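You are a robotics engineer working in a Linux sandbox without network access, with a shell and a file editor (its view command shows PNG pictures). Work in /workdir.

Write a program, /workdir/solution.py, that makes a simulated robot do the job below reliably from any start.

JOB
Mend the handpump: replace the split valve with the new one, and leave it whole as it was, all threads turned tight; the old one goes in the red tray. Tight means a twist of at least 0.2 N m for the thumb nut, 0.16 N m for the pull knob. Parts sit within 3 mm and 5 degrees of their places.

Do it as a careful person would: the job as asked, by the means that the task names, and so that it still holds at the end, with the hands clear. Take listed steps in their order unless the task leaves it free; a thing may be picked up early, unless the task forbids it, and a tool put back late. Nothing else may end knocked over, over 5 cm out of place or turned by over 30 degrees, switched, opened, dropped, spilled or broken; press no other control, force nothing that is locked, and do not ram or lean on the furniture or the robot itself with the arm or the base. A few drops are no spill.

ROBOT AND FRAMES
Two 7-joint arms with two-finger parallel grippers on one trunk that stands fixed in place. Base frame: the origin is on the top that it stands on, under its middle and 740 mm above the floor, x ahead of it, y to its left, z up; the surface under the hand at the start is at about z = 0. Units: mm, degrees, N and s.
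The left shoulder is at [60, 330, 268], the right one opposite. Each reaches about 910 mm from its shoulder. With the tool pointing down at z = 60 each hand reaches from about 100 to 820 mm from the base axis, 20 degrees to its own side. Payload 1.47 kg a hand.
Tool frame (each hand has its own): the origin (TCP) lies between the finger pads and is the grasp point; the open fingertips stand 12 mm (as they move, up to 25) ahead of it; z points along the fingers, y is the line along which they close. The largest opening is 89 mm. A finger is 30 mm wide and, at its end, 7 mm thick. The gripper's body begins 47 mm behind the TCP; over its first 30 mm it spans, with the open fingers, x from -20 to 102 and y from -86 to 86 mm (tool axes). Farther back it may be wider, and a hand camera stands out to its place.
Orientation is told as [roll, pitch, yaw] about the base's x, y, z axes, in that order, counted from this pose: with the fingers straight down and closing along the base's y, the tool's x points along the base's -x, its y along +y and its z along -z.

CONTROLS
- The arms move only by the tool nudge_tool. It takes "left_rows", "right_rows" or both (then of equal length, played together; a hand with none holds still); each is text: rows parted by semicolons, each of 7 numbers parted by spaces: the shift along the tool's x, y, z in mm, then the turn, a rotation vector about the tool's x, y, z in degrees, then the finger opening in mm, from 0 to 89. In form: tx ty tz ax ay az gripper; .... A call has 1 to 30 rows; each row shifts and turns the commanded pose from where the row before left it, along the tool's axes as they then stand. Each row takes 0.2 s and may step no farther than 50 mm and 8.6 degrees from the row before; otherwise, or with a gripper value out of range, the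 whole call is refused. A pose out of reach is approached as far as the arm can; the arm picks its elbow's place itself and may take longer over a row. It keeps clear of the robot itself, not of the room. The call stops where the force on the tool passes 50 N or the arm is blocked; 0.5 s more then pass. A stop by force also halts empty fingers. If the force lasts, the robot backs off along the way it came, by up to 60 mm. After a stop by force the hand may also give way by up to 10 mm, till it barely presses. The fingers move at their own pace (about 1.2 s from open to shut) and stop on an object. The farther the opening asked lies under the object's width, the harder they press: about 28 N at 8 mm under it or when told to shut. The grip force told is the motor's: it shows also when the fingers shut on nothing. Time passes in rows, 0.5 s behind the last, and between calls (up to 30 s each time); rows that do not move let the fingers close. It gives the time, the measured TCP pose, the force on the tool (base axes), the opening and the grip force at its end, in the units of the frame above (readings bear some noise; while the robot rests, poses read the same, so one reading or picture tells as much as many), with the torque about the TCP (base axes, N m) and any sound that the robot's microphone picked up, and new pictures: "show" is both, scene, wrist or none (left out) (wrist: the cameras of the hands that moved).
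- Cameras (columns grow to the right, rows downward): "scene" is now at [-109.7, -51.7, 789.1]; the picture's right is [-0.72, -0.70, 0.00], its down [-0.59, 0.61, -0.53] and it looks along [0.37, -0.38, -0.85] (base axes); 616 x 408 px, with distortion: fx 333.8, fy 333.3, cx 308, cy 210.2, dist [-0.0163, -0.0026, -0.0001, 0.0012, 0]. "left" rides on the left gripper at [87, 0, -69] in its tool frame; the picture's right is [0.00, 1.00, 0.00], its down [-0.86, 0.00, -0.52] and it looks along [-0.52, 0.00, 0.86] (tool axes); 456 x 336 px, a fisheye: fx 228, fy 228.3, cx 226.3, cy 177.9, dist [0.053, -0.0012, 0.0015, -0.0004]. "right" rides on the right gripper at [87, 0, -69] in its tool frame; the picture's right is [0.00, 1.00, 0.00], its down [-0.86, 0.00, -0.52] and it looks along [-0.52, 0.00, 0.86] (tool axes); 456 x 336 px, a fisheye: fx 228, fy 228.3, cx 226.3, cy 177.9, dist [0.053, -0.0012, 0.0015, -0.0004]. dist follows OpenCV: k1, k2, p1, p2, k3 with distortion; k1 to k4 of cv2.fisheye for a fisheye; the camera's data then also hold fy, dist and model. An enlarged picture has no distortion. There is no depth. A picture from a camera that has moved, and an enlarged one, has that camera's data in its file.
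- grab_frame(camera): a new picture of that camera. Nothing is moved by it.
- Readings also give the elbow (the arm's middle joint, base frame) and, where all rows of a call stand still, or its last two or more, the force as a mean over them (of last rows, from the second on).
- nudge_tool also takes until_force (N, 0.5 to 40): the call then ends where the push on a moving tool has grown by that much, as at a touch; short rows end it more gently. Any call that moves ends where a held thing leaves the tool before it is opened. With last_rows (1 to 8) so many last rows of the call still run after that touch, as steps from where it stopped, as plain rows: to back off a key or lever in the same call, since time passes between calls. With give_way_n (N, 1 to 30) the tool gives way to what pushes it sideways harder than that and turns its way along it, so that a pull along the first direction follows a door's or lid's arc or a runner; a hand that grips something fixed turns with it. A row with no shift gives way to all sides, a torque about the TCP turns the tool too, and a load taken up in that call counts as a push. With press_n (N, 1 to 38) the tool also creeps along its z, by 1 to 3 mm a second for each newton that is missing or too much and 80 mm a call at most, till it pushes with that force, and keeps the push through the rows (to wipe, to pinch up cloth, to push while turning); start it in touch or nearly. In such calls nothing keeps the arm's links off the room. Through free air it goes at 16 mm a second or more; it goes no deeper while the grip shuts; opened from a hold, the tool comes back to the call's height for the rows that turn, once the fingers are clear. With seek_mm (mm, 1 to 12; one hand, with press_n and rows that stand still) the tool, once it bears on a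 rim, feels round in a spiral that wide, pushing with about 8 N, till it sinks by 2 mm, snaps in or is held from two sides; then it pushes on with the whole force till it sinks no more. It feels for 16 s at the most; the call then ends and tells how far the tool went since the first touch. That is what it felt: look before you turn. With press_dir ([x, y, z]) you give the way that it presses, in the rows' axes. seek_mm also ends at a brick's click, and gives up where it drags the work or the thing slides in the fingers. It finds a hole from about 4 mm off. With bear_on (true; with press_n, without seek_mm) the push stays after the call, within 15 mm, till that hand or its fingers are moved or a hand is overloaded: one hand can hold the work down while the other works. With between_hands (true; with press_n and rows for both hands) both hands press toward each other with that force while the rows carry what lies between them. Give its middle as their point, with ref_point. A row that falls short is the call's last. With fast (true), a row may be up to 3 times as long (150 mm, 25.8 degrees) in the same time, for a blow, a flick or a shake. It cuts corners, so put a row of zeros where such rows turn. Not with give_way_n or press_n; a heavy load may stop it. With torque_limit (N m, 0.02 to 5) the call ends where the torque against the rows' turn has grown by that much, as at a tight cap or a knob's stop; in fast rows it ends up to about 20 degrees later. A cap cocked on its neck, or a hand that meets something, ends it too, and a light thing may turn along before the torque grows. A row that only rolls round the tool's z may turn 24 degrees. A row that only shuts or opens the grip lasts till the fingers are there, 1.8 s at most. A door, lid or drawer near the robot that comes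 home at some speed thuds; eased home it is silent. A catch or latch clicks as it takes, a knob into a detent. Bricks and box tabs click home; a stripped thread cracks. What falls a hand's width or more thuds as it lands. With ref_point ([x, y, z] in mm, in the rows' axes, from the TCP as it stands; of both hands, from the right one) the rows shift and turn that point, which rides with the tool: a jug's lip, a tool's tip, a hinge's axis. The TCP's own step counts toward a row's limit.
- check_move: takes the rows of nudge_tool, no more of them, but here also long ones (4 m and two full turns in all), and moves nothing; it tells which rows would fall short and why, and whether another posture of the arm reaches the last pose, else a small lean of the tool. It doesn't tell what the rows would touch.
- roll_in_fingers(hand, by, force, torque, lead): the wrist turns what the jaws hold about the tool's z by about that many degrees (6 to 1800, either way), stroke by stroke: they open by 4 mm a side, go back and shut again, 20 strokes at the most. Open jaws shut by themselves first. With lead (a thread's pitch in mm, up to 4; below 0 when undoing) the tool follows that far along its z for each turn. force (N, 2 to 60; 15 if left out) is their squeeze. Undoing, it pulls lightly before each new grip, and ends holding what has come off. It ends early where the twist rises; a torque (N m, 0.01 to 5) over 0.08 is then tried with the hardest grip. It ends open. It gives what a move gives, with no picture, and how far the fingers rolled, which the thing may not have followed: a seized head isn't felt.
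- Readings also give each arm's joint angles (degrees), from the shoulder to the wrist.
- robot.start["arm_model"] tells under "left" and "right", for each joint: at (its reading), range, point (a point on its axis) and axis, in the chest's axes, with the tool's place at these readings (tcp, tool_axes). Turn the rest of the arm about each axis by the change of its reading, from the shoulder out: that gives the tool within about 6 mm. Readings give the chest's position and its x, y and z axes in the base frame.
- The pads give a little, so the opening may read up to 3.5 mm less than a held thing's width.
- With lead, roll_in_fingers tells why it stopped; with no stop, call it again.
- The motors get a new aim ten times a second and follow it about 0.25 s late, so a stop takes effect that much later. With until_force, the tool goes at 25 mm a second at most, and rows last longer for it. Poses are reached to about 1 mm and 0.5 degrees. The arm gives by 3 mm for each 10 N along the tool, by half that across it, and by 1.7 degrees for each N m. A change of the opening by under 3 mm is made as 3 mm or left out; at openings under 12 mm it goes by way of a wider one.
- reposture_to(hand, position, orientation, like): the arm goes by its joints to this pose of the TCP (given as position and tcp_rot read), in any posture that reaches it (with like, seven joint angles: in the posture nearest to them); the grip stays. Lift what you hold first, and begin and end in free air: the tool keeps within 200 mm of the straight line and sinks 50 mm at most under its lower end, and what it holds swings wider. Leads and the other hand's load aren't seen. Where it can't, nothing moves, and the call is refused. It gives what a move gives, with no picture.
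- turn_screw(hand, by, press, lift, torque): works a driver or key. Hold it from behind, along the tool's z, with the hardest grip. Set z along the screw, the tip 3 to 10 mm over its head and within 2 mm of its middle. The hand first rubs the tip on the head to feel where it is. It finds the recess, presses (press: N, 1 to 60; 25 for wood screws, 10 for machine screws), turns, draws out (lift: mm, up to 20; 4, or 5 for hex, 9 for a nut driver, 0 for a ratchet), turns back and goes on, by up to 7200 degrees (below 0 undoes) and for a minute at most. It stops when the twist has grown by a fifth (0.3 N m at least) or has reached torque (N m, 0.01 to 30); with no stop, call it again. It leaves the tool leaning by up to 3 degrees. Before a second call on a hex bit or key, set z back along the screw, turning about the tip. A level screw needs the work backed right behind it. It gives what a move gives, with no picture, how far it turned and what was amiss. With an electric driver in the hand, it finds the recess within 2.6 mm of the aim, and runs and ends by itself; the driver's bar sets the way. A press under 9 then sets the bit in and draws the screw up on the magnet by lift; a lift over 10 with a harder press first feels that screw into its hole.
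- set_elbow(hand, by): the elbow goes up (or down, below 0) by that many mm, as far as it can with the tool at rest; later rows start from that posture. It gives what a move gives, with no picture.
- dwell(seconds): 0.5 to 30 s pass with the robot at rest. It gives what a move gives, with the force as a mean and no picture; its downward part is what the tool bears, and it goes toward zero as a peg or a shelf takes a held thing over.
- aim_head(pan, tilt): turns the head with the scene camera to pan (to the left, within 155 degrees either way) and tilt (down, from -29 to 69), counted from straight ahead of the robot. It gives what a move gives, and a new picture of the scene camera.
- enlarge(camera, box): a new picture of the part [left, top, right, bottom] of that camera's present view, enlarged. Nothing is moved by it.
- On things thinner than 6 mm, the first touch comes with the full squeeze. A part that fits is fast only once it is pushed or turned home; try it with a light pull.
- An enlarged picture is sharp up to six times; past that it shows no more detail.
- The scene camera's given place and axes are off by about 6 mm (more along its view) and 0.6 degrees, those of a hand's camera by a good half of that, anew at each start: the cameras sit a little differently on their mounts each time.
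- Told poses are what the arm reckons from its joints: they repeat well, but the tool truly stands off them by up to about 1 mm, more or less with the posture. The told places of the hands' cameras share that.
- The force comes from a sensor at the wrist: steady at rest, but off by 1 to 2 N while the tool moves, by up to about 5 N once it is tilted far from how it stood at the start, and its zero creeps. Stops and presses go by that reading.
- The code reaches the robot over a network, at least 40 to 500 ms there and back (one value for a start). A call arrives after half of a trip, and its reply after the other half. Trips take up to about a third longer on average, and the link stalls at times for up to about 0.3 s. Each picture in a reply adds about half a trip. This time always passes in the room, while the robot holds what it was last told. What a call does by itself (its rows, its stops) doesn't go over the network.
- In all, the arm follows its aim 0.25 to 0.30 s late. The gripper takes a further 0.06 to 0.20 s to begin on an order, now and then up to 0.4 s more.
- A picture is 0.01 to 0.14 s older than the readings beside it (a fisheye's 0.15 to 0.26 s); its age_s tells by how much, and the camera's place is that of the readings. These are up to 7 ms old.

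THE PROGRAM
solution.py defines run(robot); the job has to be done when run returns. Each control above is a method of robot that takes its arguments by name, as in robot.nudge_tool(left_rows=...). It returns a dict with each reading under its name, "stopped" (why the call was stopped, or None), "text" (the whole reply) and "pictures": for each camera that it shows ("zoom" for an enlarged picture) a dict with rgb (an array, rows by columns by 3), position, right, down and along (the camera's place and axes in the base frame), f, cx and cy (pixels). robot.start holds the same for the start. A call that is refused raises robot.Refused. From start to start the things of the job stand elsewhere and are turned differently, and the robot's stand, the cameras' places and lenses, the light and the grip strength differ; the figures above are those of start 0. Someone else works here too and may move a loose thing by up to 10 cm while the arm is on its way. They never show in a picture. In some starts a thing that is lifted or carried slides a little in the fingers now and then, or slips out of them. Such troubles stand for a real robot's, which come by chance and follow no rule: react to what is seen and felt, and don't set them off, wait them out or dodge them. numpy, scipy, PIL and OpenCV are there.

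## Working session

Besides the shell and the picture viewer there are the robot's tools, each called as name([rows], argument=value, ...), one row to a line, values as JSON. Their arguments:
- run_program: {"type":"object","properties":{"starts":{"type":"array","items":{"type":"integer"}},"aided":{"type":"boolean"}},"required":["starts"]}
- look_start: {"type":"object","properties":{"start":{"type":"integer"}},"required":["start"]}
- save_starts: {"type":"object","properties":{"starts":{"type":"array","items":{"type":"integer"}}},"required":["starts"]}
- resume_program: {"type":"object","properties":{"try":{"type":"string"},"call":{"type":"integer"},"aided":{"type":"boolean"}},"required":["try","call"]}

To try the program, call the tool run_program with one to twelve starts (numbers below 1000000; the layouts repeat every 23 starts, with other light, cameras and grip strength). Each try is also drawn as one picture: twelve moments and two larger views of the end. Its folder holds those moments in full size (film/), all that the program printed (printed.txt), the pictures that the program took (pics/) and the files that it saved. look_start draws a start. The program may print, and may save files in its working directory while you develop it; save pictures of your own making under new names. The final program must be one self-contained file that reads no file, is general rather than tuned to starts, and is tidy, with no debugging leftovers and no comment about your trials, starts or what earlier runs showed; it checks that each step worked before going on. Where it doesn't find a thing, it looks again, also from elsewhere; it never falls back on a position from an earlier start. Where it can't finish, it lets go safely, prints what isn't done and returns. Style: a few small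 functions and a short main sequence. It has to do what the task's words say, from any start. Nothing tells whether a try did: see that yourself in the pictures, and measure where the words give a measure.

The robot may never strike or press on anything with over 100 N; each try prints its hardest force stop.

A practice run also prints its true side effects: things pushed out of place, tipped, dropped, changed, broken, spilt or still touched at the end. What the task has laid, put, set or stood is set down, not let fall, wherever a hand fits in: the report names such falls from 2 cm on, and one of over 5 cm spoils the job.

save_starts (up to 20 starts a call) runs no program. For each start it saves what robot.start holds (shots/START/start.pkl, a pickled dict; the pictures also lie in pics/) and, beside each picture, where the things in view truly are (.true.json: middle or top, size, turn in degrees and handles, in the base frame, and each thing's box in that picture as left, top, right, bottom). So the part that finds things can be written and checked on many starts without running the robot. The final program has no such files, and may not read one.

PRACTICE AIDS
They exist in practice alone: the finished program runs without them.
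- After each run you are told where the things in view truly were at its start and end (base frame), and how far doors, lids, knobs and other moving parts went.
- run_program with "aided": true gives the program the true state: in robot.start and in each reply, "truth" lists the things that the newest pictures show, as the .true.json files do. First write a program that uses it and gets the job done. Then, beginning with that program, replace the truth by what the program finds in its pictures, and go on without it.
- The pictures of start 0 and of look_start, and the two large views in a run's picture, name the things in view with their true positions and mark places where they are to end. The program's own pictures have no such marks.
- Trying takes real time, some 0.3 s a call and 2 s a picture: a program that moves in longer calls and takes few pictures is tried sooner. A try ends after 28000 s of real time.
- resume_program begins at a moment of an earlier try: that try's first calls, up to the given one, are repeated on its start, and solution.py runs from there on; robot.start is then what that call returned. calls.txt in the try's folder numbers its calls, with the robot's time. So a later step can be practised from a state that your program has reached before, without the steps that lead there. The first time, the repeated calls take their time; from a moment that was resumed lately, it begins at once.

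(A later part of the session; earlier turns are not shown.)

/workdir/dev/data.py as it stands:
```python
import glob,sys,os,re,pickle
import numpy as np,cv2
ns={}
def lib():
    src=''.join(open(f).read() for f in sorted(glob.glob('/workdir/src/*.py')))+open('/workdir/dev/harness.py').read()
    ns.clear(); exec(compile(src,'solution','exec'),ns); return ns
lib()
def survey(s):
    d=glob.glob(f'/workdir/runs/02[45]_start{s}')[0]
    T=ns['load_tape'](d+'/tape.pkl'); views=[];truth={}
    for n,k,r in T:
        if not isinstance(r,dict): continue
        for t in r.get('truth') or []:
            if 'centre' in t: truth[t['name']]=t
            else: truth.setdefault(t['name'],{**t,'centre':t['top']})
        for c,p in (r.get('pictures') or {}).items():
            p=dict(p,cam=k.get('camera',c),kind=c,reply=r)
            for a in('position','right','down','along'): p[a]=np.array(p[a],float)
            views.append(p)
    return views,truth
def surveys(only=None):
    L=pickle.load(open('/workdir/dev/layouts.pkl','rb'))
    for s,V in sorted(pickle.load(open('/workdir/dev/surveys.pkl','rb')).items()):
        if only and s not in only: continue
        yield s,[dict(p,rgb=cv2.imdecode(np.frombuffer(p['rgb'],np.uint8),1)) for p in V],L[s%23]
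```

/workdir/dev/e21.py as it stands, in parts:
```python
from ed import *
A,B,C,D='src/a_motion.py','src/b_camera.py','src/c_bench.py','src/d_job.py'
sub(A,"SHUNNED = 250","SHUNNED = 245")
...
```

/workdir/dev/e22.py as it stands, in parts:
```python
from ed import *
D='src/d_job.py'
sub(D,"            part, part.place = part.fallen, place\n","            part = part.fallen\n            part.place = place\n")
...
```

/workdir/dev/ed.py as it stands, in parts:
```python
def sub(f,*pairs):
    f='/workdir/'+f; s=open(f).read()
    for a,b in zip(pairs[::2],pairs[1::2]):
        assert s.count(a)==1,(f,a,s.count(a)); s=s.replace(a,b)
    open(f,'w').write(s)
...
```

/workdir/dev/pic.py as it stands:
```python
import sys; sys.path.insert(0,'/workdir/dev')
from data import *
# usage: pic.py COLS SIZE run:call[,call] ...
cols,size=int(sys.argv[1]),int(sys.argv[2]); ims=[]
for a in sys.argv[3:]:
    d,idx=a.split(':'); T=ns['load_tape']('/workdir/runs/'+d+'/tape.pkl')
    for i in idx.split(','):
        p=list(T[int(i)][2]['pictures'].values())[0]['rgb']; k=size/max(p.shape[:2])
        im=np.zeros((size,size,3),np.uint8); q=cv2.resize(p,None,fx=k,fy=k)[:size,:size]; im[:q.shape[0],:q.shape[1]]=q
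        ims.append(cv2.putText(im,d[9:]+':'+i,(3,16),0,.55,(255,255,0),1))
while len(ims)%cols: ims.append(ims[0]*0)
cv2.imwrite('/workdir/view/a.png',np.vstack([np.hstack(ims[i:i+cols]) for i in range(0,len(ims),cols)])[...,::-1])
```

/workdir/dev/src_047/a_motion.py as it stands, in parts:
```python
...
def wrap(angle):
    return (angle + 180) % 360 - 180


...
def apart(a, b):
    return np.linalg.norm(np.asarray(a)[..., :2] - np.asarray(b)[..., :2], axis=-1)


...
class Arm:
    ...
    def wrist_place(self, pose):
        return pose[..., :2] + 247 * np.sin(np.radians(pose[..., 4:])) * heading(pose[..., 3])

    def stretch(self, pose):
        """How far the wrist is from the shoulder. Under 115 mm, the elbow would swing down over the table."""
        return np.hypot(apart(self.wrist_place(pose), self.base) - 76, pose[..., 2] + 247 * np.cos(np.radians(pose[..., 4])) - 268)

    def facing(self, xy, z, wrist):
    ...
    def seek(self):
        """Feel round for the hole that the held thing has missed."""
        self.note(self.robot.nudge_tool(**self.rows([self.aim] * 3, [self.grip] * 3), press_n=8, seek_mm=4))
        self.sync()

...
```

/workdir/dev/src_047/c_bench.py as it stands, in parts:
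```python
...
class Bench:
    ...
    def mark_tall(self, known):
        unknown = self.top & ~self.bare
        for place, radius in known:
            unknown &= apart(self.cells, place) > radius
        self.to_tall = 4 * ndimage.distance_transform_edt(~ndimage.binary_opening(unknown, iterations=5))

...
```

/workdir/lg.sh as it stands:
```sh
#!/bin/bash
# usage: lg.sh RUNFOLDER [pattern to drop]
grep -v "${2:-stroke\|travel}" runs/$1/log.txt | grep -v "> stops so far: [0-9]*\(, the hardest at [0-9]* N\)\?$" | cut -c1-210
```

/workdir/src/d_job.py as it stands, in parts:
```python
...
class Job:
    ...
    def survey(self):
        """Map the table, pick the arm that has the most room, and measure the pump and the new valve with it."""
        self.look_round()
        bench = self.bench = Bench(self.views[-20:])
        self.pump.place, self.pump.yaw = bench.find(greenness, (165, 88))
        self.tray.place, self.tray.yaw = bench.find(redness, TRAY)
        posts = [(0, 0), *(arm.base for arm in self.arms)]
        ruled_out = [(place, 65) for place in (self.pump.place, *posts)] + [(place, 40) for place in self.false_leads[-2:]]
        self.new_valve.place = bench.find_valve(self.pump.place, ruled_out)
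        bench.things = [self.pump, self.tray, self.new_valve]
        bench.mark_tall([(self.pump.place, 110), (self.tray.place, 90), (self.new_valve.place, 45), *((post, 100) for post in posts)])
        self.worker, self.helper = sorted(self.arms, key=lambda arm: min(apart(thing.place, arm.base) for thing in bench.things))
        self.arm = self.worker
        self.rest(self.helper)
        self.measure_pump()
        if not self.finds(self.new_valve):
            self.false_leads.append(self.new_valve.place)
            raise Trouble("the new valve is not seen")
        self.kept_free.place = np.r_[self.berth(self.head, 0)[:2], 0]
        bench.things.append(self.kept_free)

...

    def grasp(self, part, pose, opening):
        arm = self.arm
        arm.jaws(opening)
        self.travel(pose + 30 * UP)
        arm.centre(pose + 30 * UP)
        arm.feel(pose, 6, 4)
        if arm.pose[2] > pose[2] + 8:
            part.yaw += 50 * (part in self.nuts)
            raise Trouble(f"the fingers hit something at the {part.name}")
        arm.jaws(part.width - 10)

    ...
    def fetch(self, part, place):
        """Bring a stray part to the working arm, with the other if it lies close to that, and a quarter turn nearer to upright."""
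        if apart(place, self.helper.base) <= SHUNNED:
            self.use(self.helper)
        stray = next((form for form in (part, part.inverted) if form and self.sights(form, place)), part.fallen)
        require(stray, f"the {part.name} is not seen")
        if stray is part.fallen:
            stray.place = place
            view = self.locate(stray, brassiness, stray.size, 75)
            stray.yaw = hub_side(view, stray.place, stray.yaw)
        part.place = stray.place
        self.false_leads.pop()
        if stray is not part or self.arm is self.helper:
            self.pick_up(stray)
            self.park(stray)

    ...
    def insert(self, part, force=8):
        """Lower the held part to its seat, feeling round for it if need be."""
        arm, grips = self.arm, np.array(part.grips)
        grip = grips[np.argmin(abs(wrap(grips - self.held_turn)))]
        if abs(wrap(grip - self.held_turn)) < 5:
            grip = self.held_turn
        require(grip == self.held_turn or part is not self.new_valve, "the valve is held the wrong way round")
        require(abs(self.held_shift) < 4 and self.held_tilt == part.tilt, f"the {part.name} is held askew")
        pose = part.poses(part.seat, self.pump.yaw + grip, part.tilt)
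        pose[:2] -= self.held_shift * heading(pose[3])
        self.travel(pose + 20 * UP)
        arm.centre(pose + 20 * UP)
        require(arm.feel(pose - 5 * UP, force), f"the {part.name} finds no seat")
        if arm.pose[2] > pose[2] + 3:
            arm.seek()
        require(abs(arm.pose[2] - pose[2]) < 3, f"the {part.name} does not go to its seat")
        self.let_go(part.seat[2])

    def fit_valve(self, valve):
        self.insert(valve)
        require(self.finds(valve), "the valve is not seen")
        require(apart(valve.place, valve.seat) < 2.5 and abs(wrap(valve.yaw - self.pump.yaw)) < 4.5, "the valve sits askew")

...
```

```bash
cd /workdir; python3 dev/pic.py 3 500 047_start100:334 047_start100:361 047_start94:354; grep -H -B6 -A8 "let go new valve.* dz [23]" runs/0[34]*/log.txt | grep "let go new\|SEEK\|locate new\|took new\|feel" | cut -c1-200
```

```text
runs/041_start21/log.txt- 639.1 #324 locate new valve [   4.2 -168.3    0. ] err [ 0.16 -0.26] yaw -69 -68.0 tilt 0
runs/041_start21/log.txt- 652.8 #334 took new valve [   3.9 -168.4   53.1  -80.4  -15. ] w 15.6 shift -0.34 F [-0.2  0.7 -0.9]
runs/041_start21/log.txt- 677.2 #342   feel 26.0 4 True 38.5 F [-0.3  0.1  0.4]
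runs/041_start21/log.txt: 677.2 #342 let go new valve [ 504.9  -91.8   38.5 -149.9  -15. ] dz 3.5 w 15.6 F [-0.3  0.1  0.4] phi 2 J [ -48. -126.  101.]
runs/041_start21/log.txt- 685.1 #351 locate new valve [505.  -92.7   0. ] err [-0.99 -0.69] yaw -138 -137.0 tilt 0
runs/041_start21/log.txt- 699.8 #362 took new valve [ 504.8  -92.8   50.  -171.     0. ] w 15.6 shift -0.32 F [-0.3  0.5 -0.6]
runs/041_start21/log.txt- 724.8 #372   feel 54.0 8 True 59.0 F [-0.4  0.1  0.6]
runs/041_start21/log.txt- 724.8 #372 let go new valve [ 180.1   29.9   59.  -122.9    0. ] dz 0.0 w 15.6 F [-0.4  0.1  0.6] phi -14 J [  2. -22. 148.]
runs/043_start17/log.txt- 965.4 #499 locate new valve [ 200.1 -276.2    0. ] err [-0.91 -0.21] yaw -149 -147.0 tilt 0
runs/043_start17/log.txt- 981.7 #511 took new valve [ 201.  -276.2   52.8 -160.1  -15. ] w 15.6 shift 0.22 F [ 0.2 -1.1 -0.7]
runs/043_start17/log.txt- 998.9 #518   feel 26.0 4 True 38.4 F [ 0.3 -1.2  0.2]
runs/043_start17/log.txt: 998.9 #518 let go new valve [251.9 123.4  38.4 179.7 -15. ] dz 3.4 w 15.6 F [ 0.3 -1.2  0.2] phi -67 J [ 29. -28. 115.]
runs/043_start17/log.txt-1006.8 #526 locate new valve [252.2 123.2   0. ] err [ 0.18 -0.8 ] yaw -169 -168.0 tilt 0
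runs/043_start17/log.txt-1018.2 #535 took new valve [ 252.5  123.3   50.3 -119.9   -3. ] w 15.6 shift -0.01 F [ 0.1 -1.  -1. ]
runs/043_start17/log.txt-1027.1 #541   feel 23.6 4 True 34.8 F [-0.2 -0.9  0.6]
runs/043_start17/log.txt-1027.1 #541 let go new valve [ 252.3  124.5   34.8 -179.9   -3. ] dz -0.2 w 15.6 F [-0.2 -0.9  0.6] phi -67 J [ 24. -16. 122.]
runs/043_start18/log.txt- 745.2 #385 locate new valve [319.2 202.9   0. ] err [-0.83 -0.11] yaw -9 -9.0 tilt 0
runs/043_start18/log.txt- 762.8 #395 took new valve [319.2 202.9  50.   24.4   0. ] w 15.7 shift 0.19 F [-0.1 -0.6 -1.6]
runs/043_start18/log.txt- 782.3 #402   feel 54.0 8 True 61.7 F [-0.2 -0.3 -0.2]
runs/043_start18/log.txt: 782.3 #402 let go new valve [120.1 -31.   61.7 123.2   0. ] dz 2.7 w 15.7 F [-0.2 -0.3 -0.2] phi 24 J [ -2.  44. 150.]
runs/043_start18/log.txt- 792.8 #410 locate new valve [119.4 -30.2  24. ] err [-0.56 -0.21] yaw 93 94.0 tilt 0
runs/043_start40/log.txt-1065.9 #475 locate new valve [ 179.4 -224.1    0. ] err [-0.6  -0.06] yaw -152 -152.0 tilt 0
runs/043_start40/log.txt-1083.4 #484 took new valve [ 180.4 -223.8   53.1 -179.9  -15. ] w 15.5 shift 0.6 F [ 0.   0.1 -1.2]
runs/043_start40/log.txt-1100.4 #490   feel 26.0 4 True 38.3 F [-0.1  0.2  0.1]
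runs/043_start40/log.txt:1100.4 #490 let go new valve [ 264.9  124.1   38.3 -179.9  -15. ] dz 3.3 w 15.5 F [-0.1  0.2  0.1] phi -66 J [ 28. -19. 114.]
runs/043_start40/log.txt-1110.0 #498 locate new valve [265.3 124.3   0. ] err [ 1.25 -0.73] yaw -153 -152.0 tilt 0
runs/043_start40/log.txt-1128.0 #510 took new valve [ 265.   124.1   50.4 -120.     0. ] w 15.5 shift 0.28 F [ 0.4  0.3 -0.7]
runs/043_start40/log.txt-1135.5 #515   feel 23.0 4 True 35.3 F [0.3 0.1 0.1]
runs/043_start40/log.txt-1135.5 #515 let go new valve [ 252.3  124.2   35.3 -120.     0. ] dz 0.3 w 15.5 F [0.3 0.1 0.1] phi -7 J [ 22. -13. 124.]
runs/043_start40/log.txt-1196.1 #555 took new valve [252.6 124.4  50.7   1.6  -3. ] w 15.5 shift 0.2 F [ 0.  -0.1 -0.7]
runs/043_start40/log.txt-1221.5 #566   feel 54.6 8 True 64.0 F [ 0.5 -4.9  1.9]
runs/043_start40/log.txt-1231.6 #567  SEEK [  63.2 -178.    61.3 -101.8   -3. ]
runs/043_start40/log.txt:1231.6 #567 let go new valve [  63.2 -178.    61.3 -101.8   -3. ] dz 2.3 w 15.5 F [-0.08 -0.23  1.68] phi -11 J [-107.  -77.  182.]
runs/043_start40/log.txt-1241.9 #574 locate new valve [  64.4 -178.3   24. ] err [ 0.4  -0.35] yaw 48 47.0 tilt 0
runs/047_start100/log.txt- 653.0 #334 locate new valve [ 243.8 -521.7    0. ]
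runs/047_start100/log.txt- 669.3 #346 took new valve [ 243.9 -521.1   49.8   58.8    0. ] w 15.6 shift -0.55 F [-0.3  0.5 -1.1]
runs/047_start100/log.txt- 690.1 #354   feel 54.0 8 True 61.8 F [0.2 0.  1.1]
runs/047_start100/log.txt: 690.1 #354 let go new valve [ 247.5 -275.    61.8  167.8    0. ] dz 2.8 w 15.6 F [0.2 0.  1.1] phi -29 J [-47. -34. 181.]
runs/047_start100/log.txt- 699.2 #361 locate new valve [ 247.3 -274.9   24. ]
runs/047_start96/log.txt- 731.5 #384 locate new valve [ 212.9 -429.6    0. ]
runs/047_start96/log.txt- 746.7 #396 took new valve [ 212.9 -429.5   52.8  120.1  -15. ] w 15.6 shift -0.53 F [ 0.2 -0.3  0.2]
runs/047_start96/log.txt- 754.7 #402   feel 26.0 4 True 37.7 F [ 0.1 -0.1  1.2]
runs/047_start96/log.txt: 754.7 #402 let go new valve [ 240.3 -511.7   37.7  149.9  -15. ] dz 2.7 w 15.6 F [ 0.1 -0.1  1.2] phi 15 J [ -8. -36. 159.]
runs/047_start96/log.txt- 762.8 #411 locate new valve [ 240.7 -512.1    0. ]
runs/047_start96/log.txt- 776.4 #420 took new valve [ 240.9 -511.6   50.1   78.     0. ] w 15.9 shift -0.17 F [-0.1 -0.3  0.2]
runs/047_start96/log.txt- 798.1 #430   feel 54.0 8 True 58.7 F [ 0.1 -0.1  1.4]
```

View /workdir/view/a.png

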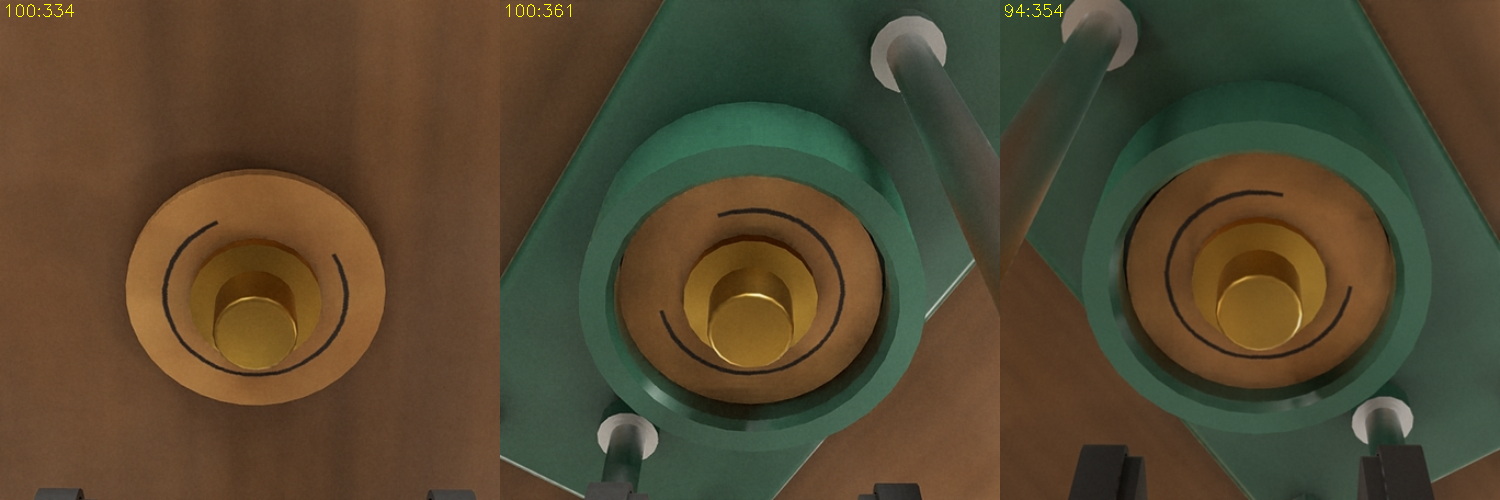

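```bash
cd /workdir
python3 - <<'P'
import sys; sys.path.insert(0,'dev')
from ed import *
sub('src/d_job.py',
'''        if arm.pose[2] > pose[2] + 3:
            arm.seek()''','''        if arm.pose[2] > pose[2] + 1.8:
            arm.seek()''',
'abs(wrap(valve.yaw - self.pump.yaw)) < 4.5','abs(wrap(valve.yaw - self.pump.yaw)) < 3',
'''        bench.mark_tall([(self.pump.place, 110), (self.tray.place, 90), (self.new_valve.place, 45), *((post, 100) for post in posts)])
''','''        bench.mark_tall(zip((self.pump.place, self.tray.place, self.new_valve.place, *posts), (110, 90, 45, 100, 100, 100)))
''',
'''"""Bring a stray part to the working arm, with the other if it lies close to that, and a quarter turn nearer to upright."""''',
'''"""Bring a stray part within the working arm's reach, and a quarter turn nearer to upright if it has tipped."""''',
'''    def grasp(self, part, pose, opening):
        arm = self.arm
''','''    def grasp(self, part, pose, opening):
        """Come down round the part and grip it. A nut that the fingers snag on is next tried from another side."""
        arm = self.arm
''')
sub('src/a_motion.py',
'''        return np.hypot(apart(self.wrist_place(pose), self.base) - 76, pose[..., 2] + 247 * np.cos(np.radians(pose[..., 4])) - 268)
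''','''        height = pose[..., 2] + 247 * np.cos(np.radians(pose[..., 4]))
        return np.hypot(apart(self.wrist_place(pose), self.base) - 76, height - 268)
''')
P
awk 'length>128{print FILENAME": "length": "$0}' src/*.py; ./mk2.sh dev/log.py; cd dev; timeout 500 python3 mock.py 2>&1 | tail -5 | cut -c1-200
```

```text
src/d_job.py: 129:         self.worker, self.helper = sorted(self.arms, key=lambda arm: min(apart(thing.place, arm.base) for thing in bench.things))
src/d_job.py: 129:             place, yaw, contrast = find_patch(np.nan_to_num(colour(sample(view, view["tint"], plane(xs, ys, 20)))), xs, ys, size)
The pump is mended.
483 {'first thumb nut': 147.0, 'second thumb nut': 147.0}
```

run_program(starts=[104,105,106,107,108,109,110,111,112,113,114,115])

```text
start 104: the program ran to its end; ended at 1721 s after 956 calls; force stops 0; side effects: none; picture: runs/049_start104/film.png
truly, at the start (base frame, mm): new valve middle [13.0, -121.0, 10.0], turned -3.0 degrees; pump barrel middle [180.0, 30.0, 62.0], turned -90.0 degrees; spout head middle [158.0, 30.0, 111.0], turned -90.0 degrees; red gasket middle [180.0, 30.0, 136.0], turned -90.0 degrees; guide plate middle [180.0, 30.0, 151.0], turned -90.0 degrees; thumb nut middle [180.0, 82.0, 155.0], turned -90.0 degrees; thumb nut middle [180.0, -22.0, 155.0], turned -90.0 degrees; pull knob middle [180.0, 30.0, 197.0], turned -90.0 degrees; red tray top [120.0, -191.0, 4.0], turned 76.0 degrees; leaflet middle [462.0, 278.0, 133.0], turned -86.0 degrees
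truly, at the end (base frame, mm): new valve middle [180.0, 30.0, 34.0], turned -91.0 degrees; pump barrel middle [180.0, 30.0, 62.0], turned -18.0 degrees; pump plunger middle [180.0, 31.0, 115.0], turned -90.0 degrees; spout head middle [159.0, 30.0, 111.0], turned -90.0 degrees; red gasket middle [181.0, 30.0, 136.0], turned -90.0 degrees; guide plate middle [181.0, 30.0, 151.0], turned -90.0 degrees; thumb nut middle [180.0, 82.0, 155.0], turned -53.0 degrees; thumb nut middle [180.0, -22.0, 155.0], turned -100.0 degrees; pull knob middle [180.0, 31.0, 197.0], turned -90.0 degrees; split valve middle [118.0, -197.0, 14.0], turned -89.0 degrees; red tray top [120.0, -191.0, 4.0], turned 76.0 degrees; end wall middle [128.0, 651.0, 53.0], turned -90.0 degrees; feeder tub middle [6.0, 620.0, 47.0], turned 0.0 degrees; yellow front wall middle [192.0, 697.0, 53.0], turned -180.0 degrees; white long wall middle [192.0, 739.0, 53.0], turned -180.0 degrees; entrance gate middle [2.0, 760.0, 32.0], turned -90.0 degrees
put back the barrel: the arm was stopped: stopped in row 6 (right hand): the held thing left the tool; the commanded pose is now the measured one
run down the second nut: the fingers missed the second thumb nut
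The pump is mended.
sim 1721 real 1569 calls 957

start 105: the program ran to its end; ended at 1728 s after 754 calls; force stops 0; side effects: none; picture: runs/049_start105/film.png
truly, at the start (base frame, mm): new valve middle [269.0, 119.0, 10.0], turned 121.0 degrees; pump barrel middle [120.0, -30.0, 62.0], turned 90.0 degrees; pump plunger middle [120.0, -30.0, 115.0], turned 90.0 degrees; spout head middle [142.0, -30.0, 111.0], turned 90.0 degrees; red gasket middle [120.0, -30.0, 136.0], turned 90.0 degrees; guide plate middle [120.0, -30.0, 151.0], turned 90.0 degrees; thumb nut middle [120.0, -82.0, 155.0], turned 90.0 degrees; thumb nut middle [120.0, 22.0, 155.0], turned 90.0 degrees; pull knob middle [120.0, -30.0, 197.0], turned 90.0 degrees; red tray top [113.0, 123.0, 4.0], turned 72.0 degrees
truly, at the end (base frame, mm): pump barrel middle [120.0, -31.0, 62.0], turned 90.0 degrees; spout head middle [141.0, -30.0, 111.0], turned 90.0 degrees; guide plate middle [119.0, -30.0, 151.0], turned 90.0 degrees; thumb nut middle [120.0, -82.0, 155.0], turned 117.0 degrees; thumb nut middle [120.0, 22.0, 155.0], turned 89.0 degrees; pull knob middle [119.0, -30.0, 197.0], turned 90.0 degrees; split valve middle [113.0, 123.0, 14.0], turned 107.0 degrees; red tray top [113.0, 123.0, 4.0], turned 72.0 degrees; end wall middle [44.0, -651.0, 53.0], turned 90.0 degrees; comb frame middle [80.0, -582.0, 60.0], turned 90.0 degrees; yellow front wall middle [108.0, -697.0, 53.0], turned 0.0 degrees; white long wall middle [108.0, -739.0, 53.0], turned 0.0 degrees; comb frame middle [80.0, -546.0, 60.0], turned 90.0 degrees; end wall middle [172.0, -651.0, 53.0], turned 90.0 degrees; comb frame middle [80.0, -510.0, 60.0], turned 90.0 degrees;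 comb frame middle [80.0, -474.0, 60.0], turned 90.0 degrees
The pump is mended.
sim 1728 real 1565 calls 755

start 106: the program ran to its end; ended at 1442 s after 761 calls; force stops 0; side effects: none; picture: runs/049_start106/film.png
truly, at the start (base frame, mm): new valve middle [316.0, -511.0, 10.0], turned -178.0 degrees; pump barrel middle [247.0, -276.0, 62.0], turned -45.0 degrees; spout head middle [232.0, -291.0, 111.0], turned -45.0 degrees; red gasket middle [247.0, -276.0, 136.0], turned -45.0 degrees; guide plate middle [247.0, -276.0, 151.0], turned -45.0 degrees; thumb nut middle [211.0, -239.0, 155.0], turned -45.0 degrees; thumb nut middle [284.0, -313.0, 155.0], turned -45.0 degrees; pull knob middle [247.0, -276.0, 197.0], turned -45.0 degrees; red tray top [198.0, -414.0, 4.0], turned -8.0 degrees; leaflet middle [326.0, -54.0, 133.0], turned -60.0 degrees; red tray middle [198.0, -414.0, 12.0], turned -8.0 degrees
truly, at the end (base frame, mm): new valve middle [248.0, -276.0, 34.0], turned -43.0 degrees; pump barrel middle [248.0, -276.0, 62.0], turned -44.0 degrees; spout head middle [232.0, -291.0, 111.0], turned -45.0 degrees; red gasket middle [248.0, -275.0, 136.0], turned -45.0 degrees; guide plate middle [248.0, -275.0, 151.0], turned -45.0 degrees; thumb nut middle [211.0, -239.0, 155.0], turned 0.0 degrees; thumb nut middle [284.0, -313.0, 155.0], turned -29.0 degrees; pull knob middle [247.0, -275.0, 197.0], turned -45.0 degrees; split valve middle [197.0, -409.0, 14.0], turned 131.0 degrees; red tray top [198.0, -414.0, 4.0], turned -8.0 degrees; leaflet middle [326.0, -54.0, 133.0], turned -60.0 degrees; red tray middle [198.0, -414.0, 12.0], turned -8.0 degrees
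The pump is mended.
sim 1442 real 1425 calls 762

start 107: the program ran to its end; ended at 1663 s after 828 calls; force stops 0; side effects: none; picture: runs/049_start107/film.png
truly, at the start (base frame, mm): new valve middle [297.0, -60.0, 10.0], turned 161.0 degrees; pump barrel middle [64.0, -106.0, 62.0], turned 45.0 degrees; spout head middle [79.0, -121.0, 111.0], turned 45.0 degrees; red gasket middle [64.0, -106.0, 136.0], turned 45.0 degrees; guide plate middle [64.0, -106.0, 151.0], turned 45.0 degrees; thumb nut middle [27.0, -143.0, 155.0], turned 45.0 degrees; thumb nut middle [100.0, -69.0, 155.0], turned 45.0 degrees; pull knob middle [64.0, -106.0, 197.0], turned 45.0 degrees; red tray top [262.0, 120.0, 4.0], turned 45.0 degrees; red tray middle [262.0, 120.0, 12.0], turned 45.0 degrees
truly, at the end (base frame, mm): new valve middle [64.0, -106.0, 34.0], turned 46.0 degrees; pump barrel middle [64.0, -105.0, 62.0], turned 45.0 degrees; spout head middle [79.0, -121.0, 111.0], turned 45.0 degrees; guide plate middle [63.0, -106.0, 151.0], turned 45.0 degrees; thumb nut middle [27.0, -143.0, 155.0], turned 88.0 degrees; thumb nut middle [100.0, -69.0, 155.0], turned 36.0 degrees; pull knob middle [64.0, -106.0, 197.0], turned 44.0 degrees; split valve middle [260.0, 120.0, 14.0], turned 102.0 degrees; red tray top [262.0, 120.0, 4.0], turned 45.0 degrees; leaflet middle [-287.0, -126.0, 133.0], turned 50.0 degrees
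put the split valve in the tray: the arm was stopped: stopped in row 12 (right hand): the held thing left the tool; the commanded pose is now the measured one
The pump is mended.
sim 1663 real 1549 calls 829

start 108: the program ran to its end; ended at 1548 s after 831 calls; force stops 0; side effects: none; picture: runs/049_start108/film.png
truly, at the start (base frame, mm): new valve middle [217.0, -511.0, 10.0], turned 43.0 degrees; pump barrel middle [247.0, -276.0, 62.0], turned -45.0 degrees; spout head middle [232.0, -291.0, 111.0], turned -45.0 degrees; red gasket middle [247.0, -276.0, 136.0], turned -45.0 degrees; guide plate middle [247.0, -276.0, 151.0], turned -45.0 degrees; thumb nut middle [211.0, -239.0, 155.0], turned -45.0 degrees; thumb nut middle [284.0, -313.0, 155.0], turned -45.0 degrees; pull knob middle [247.0, -276.0, 197.0], turned -45.0 degrees; red tray top [332.0, -604.0, 4.0], turned -128.0 degrees; leaflet middle [318.0, -61.0, 133.0], turned -33.0 degrees
truly, at the end (base frame, mm): new valve middle [248.0, -276.0, 33.0], turned -46.0 degrees; pump barrel middle [249.0, -276.0, 62.0], turned -43.0 degrees; spout head middle [232.0, -291.0, 111.0], turned -45.0 degrees; red gasket middle [248.0, -275.0, 136.0], turned -45.0 degrees; guide plate middle [248.0, -275.0, 151.0], turned -45.0 degrees; thumb nut middle [211.0, -239.0, 155.0], turned -25.0 degrees; thumb nut middle [284.0, -313.0, 155.0], turned -50.0 degrees; pull knob middle [248.0, -275.0, 197.0], turned -45.0 degrees; split valve middle [333.0, -604.0, 14.0], turned -73.0 degrees; red tray top [332.0, -604.0, 4.0], turned -128.0 degrees; leaflet middle [318.0, -61.0, 133.0], turned -33.0 degrees
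put back the barrel: the fingers missed the barrel
The pump is mended.
sim 1548 real 1532 calls 832

start 109: the program ran to its end; ended at 2092 s after 1138 calls; force stops 0; side effects: none; picture: runs/049_start109/film.png
truly, at the start (base frame, mm): new valve middle [180.0, -224.0, 10.0], turned -152.0 degrees; pump barrel middle [64.0, -177.0, 62.0], turned 45.0 degrees; spout head middle [79.0, -192.0, 111.0], turned 45.0 degrees; guide plate middle [64.0, -177.0, 151.0], turned 45.0 degrees; thumb nut middle [27.0, -214.0, 155.0], turned 45.0 degrees; thumb nut middle [100.0, -140.0, 155.0], turned 45.0 degrees; pull knob middle [64.0, -177.0, 197.0], turned 45.0 degrees; red tray top [185.0, -52.0, 4.0], turned 148.0 degrees; red tray middle [185.0, -52.0, 12.0], turned 148.0 degrees
truly, at the end (base frame, mm): new valve middle [64.0, -176.0, 34.0], turned 46.0 degrees; pump barrel middle [64.0, -176.0, 62.0], turned 45.0 degrees; spout head middle [79.0, -192.0, 111.0], turned 45.0 degrees; guide plate middle [64.0, -177.0, 151.0], turned 44.0 degrees; thumb nut middle [27.0, -214.0, 155.0], turned 17.0 degrees; thumb nut middle [100.0, -140.0, 155.0], turned 86.0 degrees; pull knob middle [64.0, -176.0, 197.0], turned 45.0 degrees; split valve middle [185.0, -52.0, 14.0], turned 27.0 degrees; red tray top [185.0, -52.0, 4.0], turned 148.0 degrees; leaflet middle [-266.0, -147.0, 133.0], turned 34.0 degrees
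put in the new valve: the valve is held the wrong way round
put in the new valve: the valve is held the wrong way round
put in the new valve: the valve is held the wrong way round
The pump is mended.
sim 2092 real 1877 calls 1139

start 110: the program ran to its end; ended at 1477 s after 777 calls; force stops 0; side effects: none; picture: runs/049_start110/film.png
truly, at the start (base frame, mm): new valve middle [320.0, 203.0, 10.0], turned -9.0 degrees; pump barrel middle [120.0, -30.0, 62.0], turned 90.0 degrees; pump plunger middle [120.0, -30.0, 115.0], turned 90.0 degrees; spout head middle [142.0, -30.0, 111.0], turned 90.0 degrees; red gasket middle [120.0, -30.0, 136.0], turned 90.0 degrees; guide plate middle [120.0, -30.0, 151.0], turned 90.0 degrees; thumb nut middle [120.0, -82.0, 155.0], turned 90.0 degrees; thumb nut middle [120.0, 22.0, 155.0], turned 90.0 degrees; pull knob middle [120.0, -30.0, 197.0], turned 90.0 degrees; red tray top [144.0, 121.0, 4.0], turned 180.0 degrees; red tray middle [144.0, 121.0, 12.0], turned 180.0 degrees
truly, at the end (base frame, mm): pump barrel middle [120.0, -31.0, 62.0], turned 90.0 degrees; spout head middle [141.0, -30.0, 111.0], turned 90.0 degrees; guide plate middle [119.0, -30.0, 151.0], turned 90.0 degrees; thumb nut middle [120.0, -82.0, 155.0], turned 145.0 degrees; thumb nut middle [120.0, 22.0, 155.0], turned 62.0 degrees; pull knob middle [120.0, -30.0, 197.0], turned 90.0 degrees; split valve middle [145.0, 120.0, 14.0], turned -173.0 degrees; red tray top [144.0, 121.0, 4.0], turned 180.0 degrees; end wall middle [44.0, -651.0, 53.0], turned 90.0 degrees; comb frame middle [80.0, -582.0, 60.0], turned 90.0 degrees; yellow front wall middle [108.0, -697.0, 53.0], turned 0.0 degrees; white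 long wall middle [108.0, -739.0, 53.0], turned 0.0 degrees; comb frame middle [80.0, -546.0, 60.0], turned 90.0 degrees; end wall middle [172.0, -651.0, 53.0], turned 90.0 degrees; comb frame middle [80.0, -510.0, 60.0], turned 90.0 degrees; comb frame middle [80.0, -474.0, 60.0], turned 90.0 degrees
The pump is mended.
sim 1477 real 1451 calls 778

start 111: the program ran to its end; ended at 1799 s after 990 calls; force stops 0; side effects: none; picture: runs/049_start111/film.png
truly, at the start (base frame, mm): new valve middle [187.0, 14.0, 10.0], turned -152.0 degrees; pump barrel middle [64.0, -106.0, 62.0], turned 45.0 degrees; spout head middle [79.0, -121.0, 111.0], turned 45.0 degrees; red gasket middle [64.0, -106.0, 136.0], turned 45.0 degrees; guide plate middle [64.0, -106.0, 151.0], turned 45.0 degrees; thumb nut middle [27.0, -143.0, 155.0], turned 45.0 degrees; thumb nut middle [100.0, -69.0, 155.0], turned 45.0 degrees; pull knob middle [64.0, -106.0, 197.0], turned 45.0 degrees; red tray top [405.0, -23.0, 4.0], turned -133.0 degrees; red tray middle [405.0, -23.0, 12.0], turned -133.0 degrees
truly, at the end (base frame, mm): new valve middle [63.0, -106.0, 34.0], turned 46.0 degrees; pump barrel middle [63.0, -106.0, 62.0], turned -27.0 degrees; pump plunger middle [64.0, -106.0, 115.0], turned 44.0 degrees; spout head middle [79.0, -121.0, 111.0], turned 45.0 degrees; red gasket middle [63.0, -105.0, 136.0], turned 45.0 degrees; guide plate middle [63.0, -105.0, 151.0], turned 45.0 degrees; thumb nut middle [27.0, -143.0, 155.0], turned 77.0 degrees; thumb nut middle [100.0, -69.0, 155.0], turned 50.0 degrees; pull knob middle [64.0, -105.0, 197.0], turned 44.0 degrees; split valve middle [406.0, -23.0, 14.0], turned 7.0 degrees; red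 tray top [405.0, -23.0, 4.0], turned -133.0 degrees
lift out the barrel: the arm was stopped: stopped in row 6 (right hand): the held thing left the tool; the commanded pose is now the measured one
put in the new valve: the arm was stopped: stopped in row 8 (right hand): the held thing left the tool; the commanded pose is now the measured one
put back the barrel: the arm was stopped: stopped in row 8 (right hand): the held thing left the tool; the commanded pose is now the measured one
The pump is mended.
sim 1799 real 1621 calls 991

start 112: the program ran to its end; ended at 1364 s after 2678 calls; force stops 0; side effects: lift barrel on the floor; picture: runs/049_start112/film.png
truly, at the start (base frame, mm): new valve middle [227.0, -39.0, 10.0], turned -136.0 degrees; pump barrel middle [120.0, -30.0, 62.0], turned 90.0 degrees; spout head middle [142.0, -30.0, 111.0], turned 90.0 degrees; red gasket middle [120.0, -30.0, 136.0], turned 90.0 degrees; guide plate middle [120.0, -30.0, 151.0], turned 90.0 degrees; thumb nut middle [120.0, -82.0, 155.0], turned 90.0 degrees; thumb nut middle [120.0, 22.0, 155.0], turned 90.0 degrees; pull knob middle [120.0, -30.0, 197.0], turned 90.0 degrees; red tray top [126.0, 138.0, 4.0], turned -41.0 degrees; red tray middle [126.0, 138.0, 12.0], turned -41.0 degrees
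truly, at the end (base frame, mm): new valve middle [120.0, -31.0, 34.0], turned 90.0 degrees; pump barrel middle [692.0, -76.0, -714.0], turned 124.0 degrees; pump plunger middle [296.0, 220.0, 72.0], turned 90.0 degrees; spout head middle [317.0, 220.0, 23.0], turned 90.0 degrees; guide plate middle [296.0, 220.0, 62.0], turned 90.0 degrees; thumb nut middle [300.0, -103.0, 8.0], turned 113.0 degrees; thumb nut middle [276.0, 88.0, 8.0], turned 114.0 degrees; pull knob middle [298.0, 219.0, 154.0], turned 90.0 degrees; split valve middle [119.0, 132.0, 14.0], turned 107.0 degrees; red tray top [126.0, 138.0, 4.0], turned -41.0 degrees; end wall middle [44.0, -651.0, 53.0], turned 90.0 degrees; comb frame middle [80.0, -582.0, 60.0], turned 90.0 degrees; yellow front wall middle [108.0, -697.0, 53.0], turned 0.0 degrees; white long wall middle [108.0, -739.0, 53.0], turned 0.0 degrees; comb frame middle [80.0, -546.0, 60.0], turned 90.0 degrees; end wall middle [172.0, -651.0, 53.0], turned 90.0 degrees
put back the barrel: the arm was stopped: stopped in row 8 (left hand): the held thing left the tool; the commanded pose is now the measured one
put back the barrel: the barrel is not seen
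put back the barrel: the arm cannot reach the place
put back the barrel: the barrel is not seen
put back the barrel: the barrel is not seen
put back the barrel: the barrel is not seen
put back the barrel: the barrel is not seen
put back the barrel: the barrel is not seen
Not done: put back the barrel; put back the head; run down the second nut; run down the first nut; make the first nut snug; tighten the second nut; tighten the first nut; try the second nut again
sim 1364 real 1920 calls 2679

start 113: the program ran to its end; ended at 1608 s after 799 calls; force stops 0; side effects: none; picture: runs/049_start113/film.png
truly, at the start (base frame, mm): new valve middle [4.0, -168.0, 10.0], turned -68.0 degrees; pump barrel middle [180.0, 30.0, 62.0], turned -90.0 degrees; spout head middle [158.0, 30.0, 111.0], turned -90.0 degrees; red gasket middle [180.0, 30.0, 136.0], turned -90.0 degrees; guide plate middle [180.0, 30.0, 151.0], turned -90.0 degrees; thumb nut middle [180.0, 82.0, 155.0], turned -90.0 degrees; thumb nut middle [180.0, -22.0, 155.0], turned -90.0 degrees; pull knob middle [180.0, 30.0, 197.0], turned -90.0 degrees; red tray top [194.0, -170.0, 4.0], turned -38.0 degrees; red tray middle [194.0, -170.0, 12.0], turned -38.0 degrees; leaflet middle [456.0, 271.0, 133.0], turned -76.0 degrees
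truly, at the end (base frame, mm): new valve middle [180.0, 31.0, 34.0], turned -90.0 degrees; pump barrel middle [180.0, 30.0, 62.0], turned -90.0 degrees; spout head middle [159.0, 30.0, 111.0], turned -90.0 degrees; red gasket middle [181.0, 30.0, 136.0], turned -90.0 degrees; guide plate middle [181.0, 30.0, 151.0], turned -90.0 degrees; thumb nut middle [180.0, 82.0, 155.0], turned -40.0 degrees; thumb nut middle [180.0, -22.0, 155.0], turned -90.0 degrees; pull knob middle [180.0, 30.0, 197.0], turned -90.0 degrees; split valve middle [193.0, -169.0, 14.0], turned -87.0 degrees; red tray top [194.0, -170.0, 4.0], turned -38.0 degrees; end wall middle [128.0, 651.0, 53.0], turned -90.0 degrees; feeder tub middle [6.0, 620.0, 47.0], turned 0.0 degrees; yellow front wall middle [192.0, 697.0, 53.0], turned -180.0 degrees; white long wall middle [192.0, 739.0, 53.0], turned -180.0 degrees; entrance gate middle [2.0, 760.0, 32.0], turned -90.0 degrees; queen excluder middle [108.0, 528.0, 54.0], turned 0.0 degrees
put in the new valve: the valve is held the wrong way round
The pump is mended.
sim 1607 real 1519 calls 800

start 114: the program ran to its end; ended at 1733 s after 827 calls; force stops 0; side effects: none; picture: runs/049_start114/film.png
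truly, at the start (base frame, mm): new valve middle [224.0, 47.0, 10.0], turned 89.0 degrees; pump barrel middle [120.0, -30.0, 62.0], turned 90.0 degrees; spout head middle [142.0, -30.0, 111.0], turned 90.0 degrees; red gasket middle [120.0, -30.0, 136.0], turned 90.0 degrees; guide plate middle [120.0, -30.0, 151.0], turned 90.0 degrees; thumb nut middle [120.0, -82.0, 155.0], turned 90.0 degrees; thumb nut middle [120.0, 22.0, 155.0], turned 90.0 degrees; pull knob middle [120.0, -30.0, 197.0], turned 90.0 degrees; red tray top [145.0, 192.0, 4.0], turned 95.0 degrees
truly, at the end (base frame, mm): pump barrel middle [120.0, -30.0, 62.0], turned 89.0 degrees; pump plunger middle [120.0, -30.0, 115.0], turned 90.0 degrees; spout head middle [141.0, -30.0, 111.0], turned 90.0 degrees; red gasket middle [119.0, -30.0, 136.0], turned 90.0 degrees; guide plate middle [119.0, -30.0, 151.0], turned 90.0 degrees; thumb nut middle [120.0, -82.0, 155.0], turned 141.0 degrees; thumb nut middle [120.0, 22.0, 155.0], turned 72.0 degrees; pull knob middle [120.0, -30.0, 197.0], turned 90.0 degrees; split valve middle [140.0, 195.0, 14.0], turned 111.0 degrees; red tray top [145.0, 192.0, 4.0], turned 95.0 degrees; end wall middle [44.0, -651.0, 53.0], turned 90.0 degrees; comb frame middle [80.0, -582.0, 60.0], turned 90.0 degrees; yellow front wall middle [108.0, -697.0, 53.0], turned 0.0 degrees; white long wall middle [108.0, -739.0, 53.0], turned 0.0 degrees; comb frame middle [80.0, -546.0, 60.0], turned 90.0 degrees; end wall middle [172.0, -651.0, 53.0], turned 90.0 degrees
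lift out the barrel: the arm was stopped: stopped in row 6 (left hand): the held thing left the tool; the commanded pose is now the measured one
put back the head: the arm was stopped: stopped in row 4 (left hand): the held thing left the tool; the commanded pose is now the measured one
The pump is mended.
sim 1733 real 1670 calls 828

start 115: the program ran to its end; ended at 1616 s after 809 calls; force stops 0; side effects: none; picture: runs/049_start115/film.png
truly, at the start (base frame, mm): new valve middle [251.0, -476.0, 10.0], turned -101.0 degrees; pump barrel middle [177.0, -205.0, 62.0], turned -45.0 degrees; pump plunger middle [177.0, -205.0, 115.0], turned -45.0 degrees; spout head middle [161.0, -220.0, 111.0], turned -45.0 degrees; red gasket middle [177.0, -205.0, 136.0], turned -45.0 degrees; guide plate middle [177.0, -205.0, 151.0], turned -45.0 degrees; thumb nut middle [140.0, -168.0, 155.0], turned -45.0 degrees; thumb nut middle [214.0, -242.0, 155.0], turned -45.0 degrees; pull knob middle [177.0, -205.0, 197.0], turned -45.0 degrees; red tray top [403.0, -403.0, 4.0], turned -45.0 degrees; red tray middle [403.0, -403.0, 12.0], turned -45.0 degrees; leaflet middle [224.0, 45.0, 133.0], turned -41.0 degrees
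truly, at the end (base frame, mm): new valve middle [177.0, -204.0, 34.0], turned -46.0 degrees; pump barrel middle [177.0, -204.0, 62.0], turned -45.0 degrees; spout head middle [162.0, -220.0, 111.0], turned -45.0 degrees; red gasket middle [177.0, -205.0, 136.0], turned -45.0 degrees; guide plate middle [177.0, -205.0, 151.0], turned -45.0 degrees; thumb nut middle [140.0, -168.0, 155.0], turned 2.0 degrees; thumb nut middle [214.0, -242.0, 155.0], turned -81.0 degrees; pull knob middle [178.0, -205.0, 197.0], turned -45.0 degrees; split valve middle [401.0, -402.0, 14.0], turned -167.0 degrees; red tray top [403.0, -403.0, 4.0], turned -45.0 degrees; leaflet middle [224.0, 45.0, 133.0], turned -41.0 degrees
put back the head: the arm was stopped: stopped in row 5 (right hand): the held thing left the tool; the commanded pose is now the measured one
The pump is mended.
sim 1616 real 1555 calls 810
```

```bash
cd /workdir; ./lg.sh 049_start112 'stroke' | awk -F'#' '$2+0>=330' | cut -c1-190 | head -70; grep -c . runs/049_start112/calls.txt; awk '{print $4}' runs/049_start112/calls.txt | sort | uniq -c
```

```text
 642.7 #330  travel [226.4 -39.5  65.  191.    0. ] J [ 91.   5. -25. 142.   4.  33.  74.]
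 652.5 #337 took new valve [ 226.8  -39.    50.3 -169.1    0. ] w 15.5 shift -0.06 F [-0.1  0.7 -1. ]
 668.2 #343  travel [ 120.2  -30.    79.  -303.2    0. ] J [105.  -4. -25. 150.  -3.  34. -40.]
 675.8 #347   feel 54.0 8 True 58.8 F [-0.1  0.9  0.2]
 675.8 #347 let go new valve [120.2 -30.3  58.8  56.7   0. ] dz -0.2 w 15.5 F [-0.1  0.9  0.2] phi -43 J [ -1. -24. 150.]
 687.3 #352  travel [120.2 -30.1 129.  122.9   0. ] J [ 92. -11. -11. 147.  -3.  45.  26.]
 687.3 #354    rings 3 12 [119.7 -30.6] [-0.46 -0.5 ] 0.73
 687.3 #354 locate new valve [119.7 -30.6  24. ]
 700.0 #361  travel [ 298.7 -176.9  146.   115.2    0. ] J [ 82.  23. -19. 102.   9.  57.  -6.]
 700.0 #363    rings 2 12 [ 298.1 -177.7] [-0.58 -0.81] 0.87
 700.0 #363 locate barrel [ 298.1 -177.7    0. ]
 705.4 #368  travel [ 298.1 -177.7  106.   120.     0. ] J [ 81.  26. -18. 104.  10.  51.  -2.]
 715.3 #375 took barrel [ 297.7 -177.7   90.7  119.9    0. ] w 51.8 shift -0.29 F [-0.5  1.  -2.9]
 717.5 #377    > heard: thud / stopped in row 8 (left hand): the held thing left the tool; the commanded pose is now the measured one
 717.5 #377 !! travel the arm was stopped: stopped in row 8 (left hand): the held thing left the tool; the commanded pose is now the measured one
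 718.8 #378    > heard: thud, thud
 731.3 #384  travel [ 298.2 -177.7  146.   115.1    0. ] J [ 80.  23. -17. 102.   8.  57.  -6.]
 731.3 #386    rings 2 12 [ 286.  -175.8] [-12.2   1.9] 0.06
 731.3 #386 not seen barrel [ 298.2 -177.7    0. ]
 734.8 #389  travel [ 298.2 -177.7  340.   115.1    0. ] J [ 77.  18. -16.  76.   5.  87.  -3.]
 734.8 #391    rings 2 150 [ 167.8 -113.1] [-130.4   64.6] 0.34
 740.7 #395  travel [ 298.2 -177.7  340.   215.1    0. ] J [ 86.  19. -28.  77.   9.  86.  94.]
 740.7 #397    rings 2 150 [147.6 -41.3] [-150.6  136.4] 0.44
 752.5 #400  travel [120.2 -30.1 174.  122.9   0. ] J [103. -18. -22. 143.  -8.  54.  30.]
 752.5 #402    rings 2 12 [132.4 -42.3] [ 12.2 -12.2] 0.2
 752.5 #402 not seen barrel [147.6 -41.3   0. ]
 759.7 #406  travel [ 298.2 -177.7  340.    15.1    0. ] J [  92.   20.  -36.   76.   12.   87. -107.]
 759.7 #408    rings 2 150 [ 367.  -173.6] [68.8  4.1] 0.25
 798.3 #433 rest right [  60.8 -690.1  430.4   90.     0. ]
 798.3 #433 brass at None
 798.3 #433 !! recover the barrel is not seen
 803.2 #516 not seen barrel [ 298.2 -177.7    0. ]
 887.2 #780 rest right [  60.7 -690.1  429.5   90.     0. ]
 887.2 #780 brass at [   1.4 -596.8    0. ]
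 887.2 #860 not seen barrel [   1.4 -596.8    0. ]
 887.2 #940 !! locate the arm cannot reach the place
 887.2 #940 !! fetch the arm cannot reach the place
 887.2 #940 !! recover the arm cannot reach the place
 916.7 #1023 not seen barrel [ 298.2 -177.7    0. ]
1002.5 #1287 rest right [  60.8 -690.3  430.1   90.1    0. ]
1002.5 #1287 brass at None
1002.5 #1287 !! recover the barrel is not seen
1007.4 #1370 not seen barrel [ 298.2 -177.7    0. ]
1092.4 #1634 rest right [  59.6 -689.9  430.2   90.     0. ]
1092.4 #1634 brass at None
1092.4 #1634 !! recover the barrel is not seen
1097.5 #1717 not seen barrel [ 298.2 -177.7    0. ]
1180.8 #1981 rest right [  60.3 -689.9  430.6   90.1    0. ]
1180.8 #1981 brass at None
1180.8 #1981 !! recover the barrel is not seen
1185.7 #2064 not seen barrel [ 298.2 -177.7    0. ]
1270.4 #2328 rest right [  60.4 -689.9  429.7   89.9    0. ]
1270.4 #2328 brass at None
1270.4 #2328 !! recover the barrel is not seen
1275.3 #2411 not seen barrel [ 298.2 -177.7    0. ]
1359.5 #2675 rest right [  60.2 -689.5  430.3   89.9    0. ]
1359.5 #2675 brass at None
1359.5 #2675 !! recover the barrel is not seen
2678
     25 aim_head
   2146 check_move
     14 enlarge
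     70 grab_frame
    374 nudge_tool
      1 reposture_to
     48 set_elbow
```

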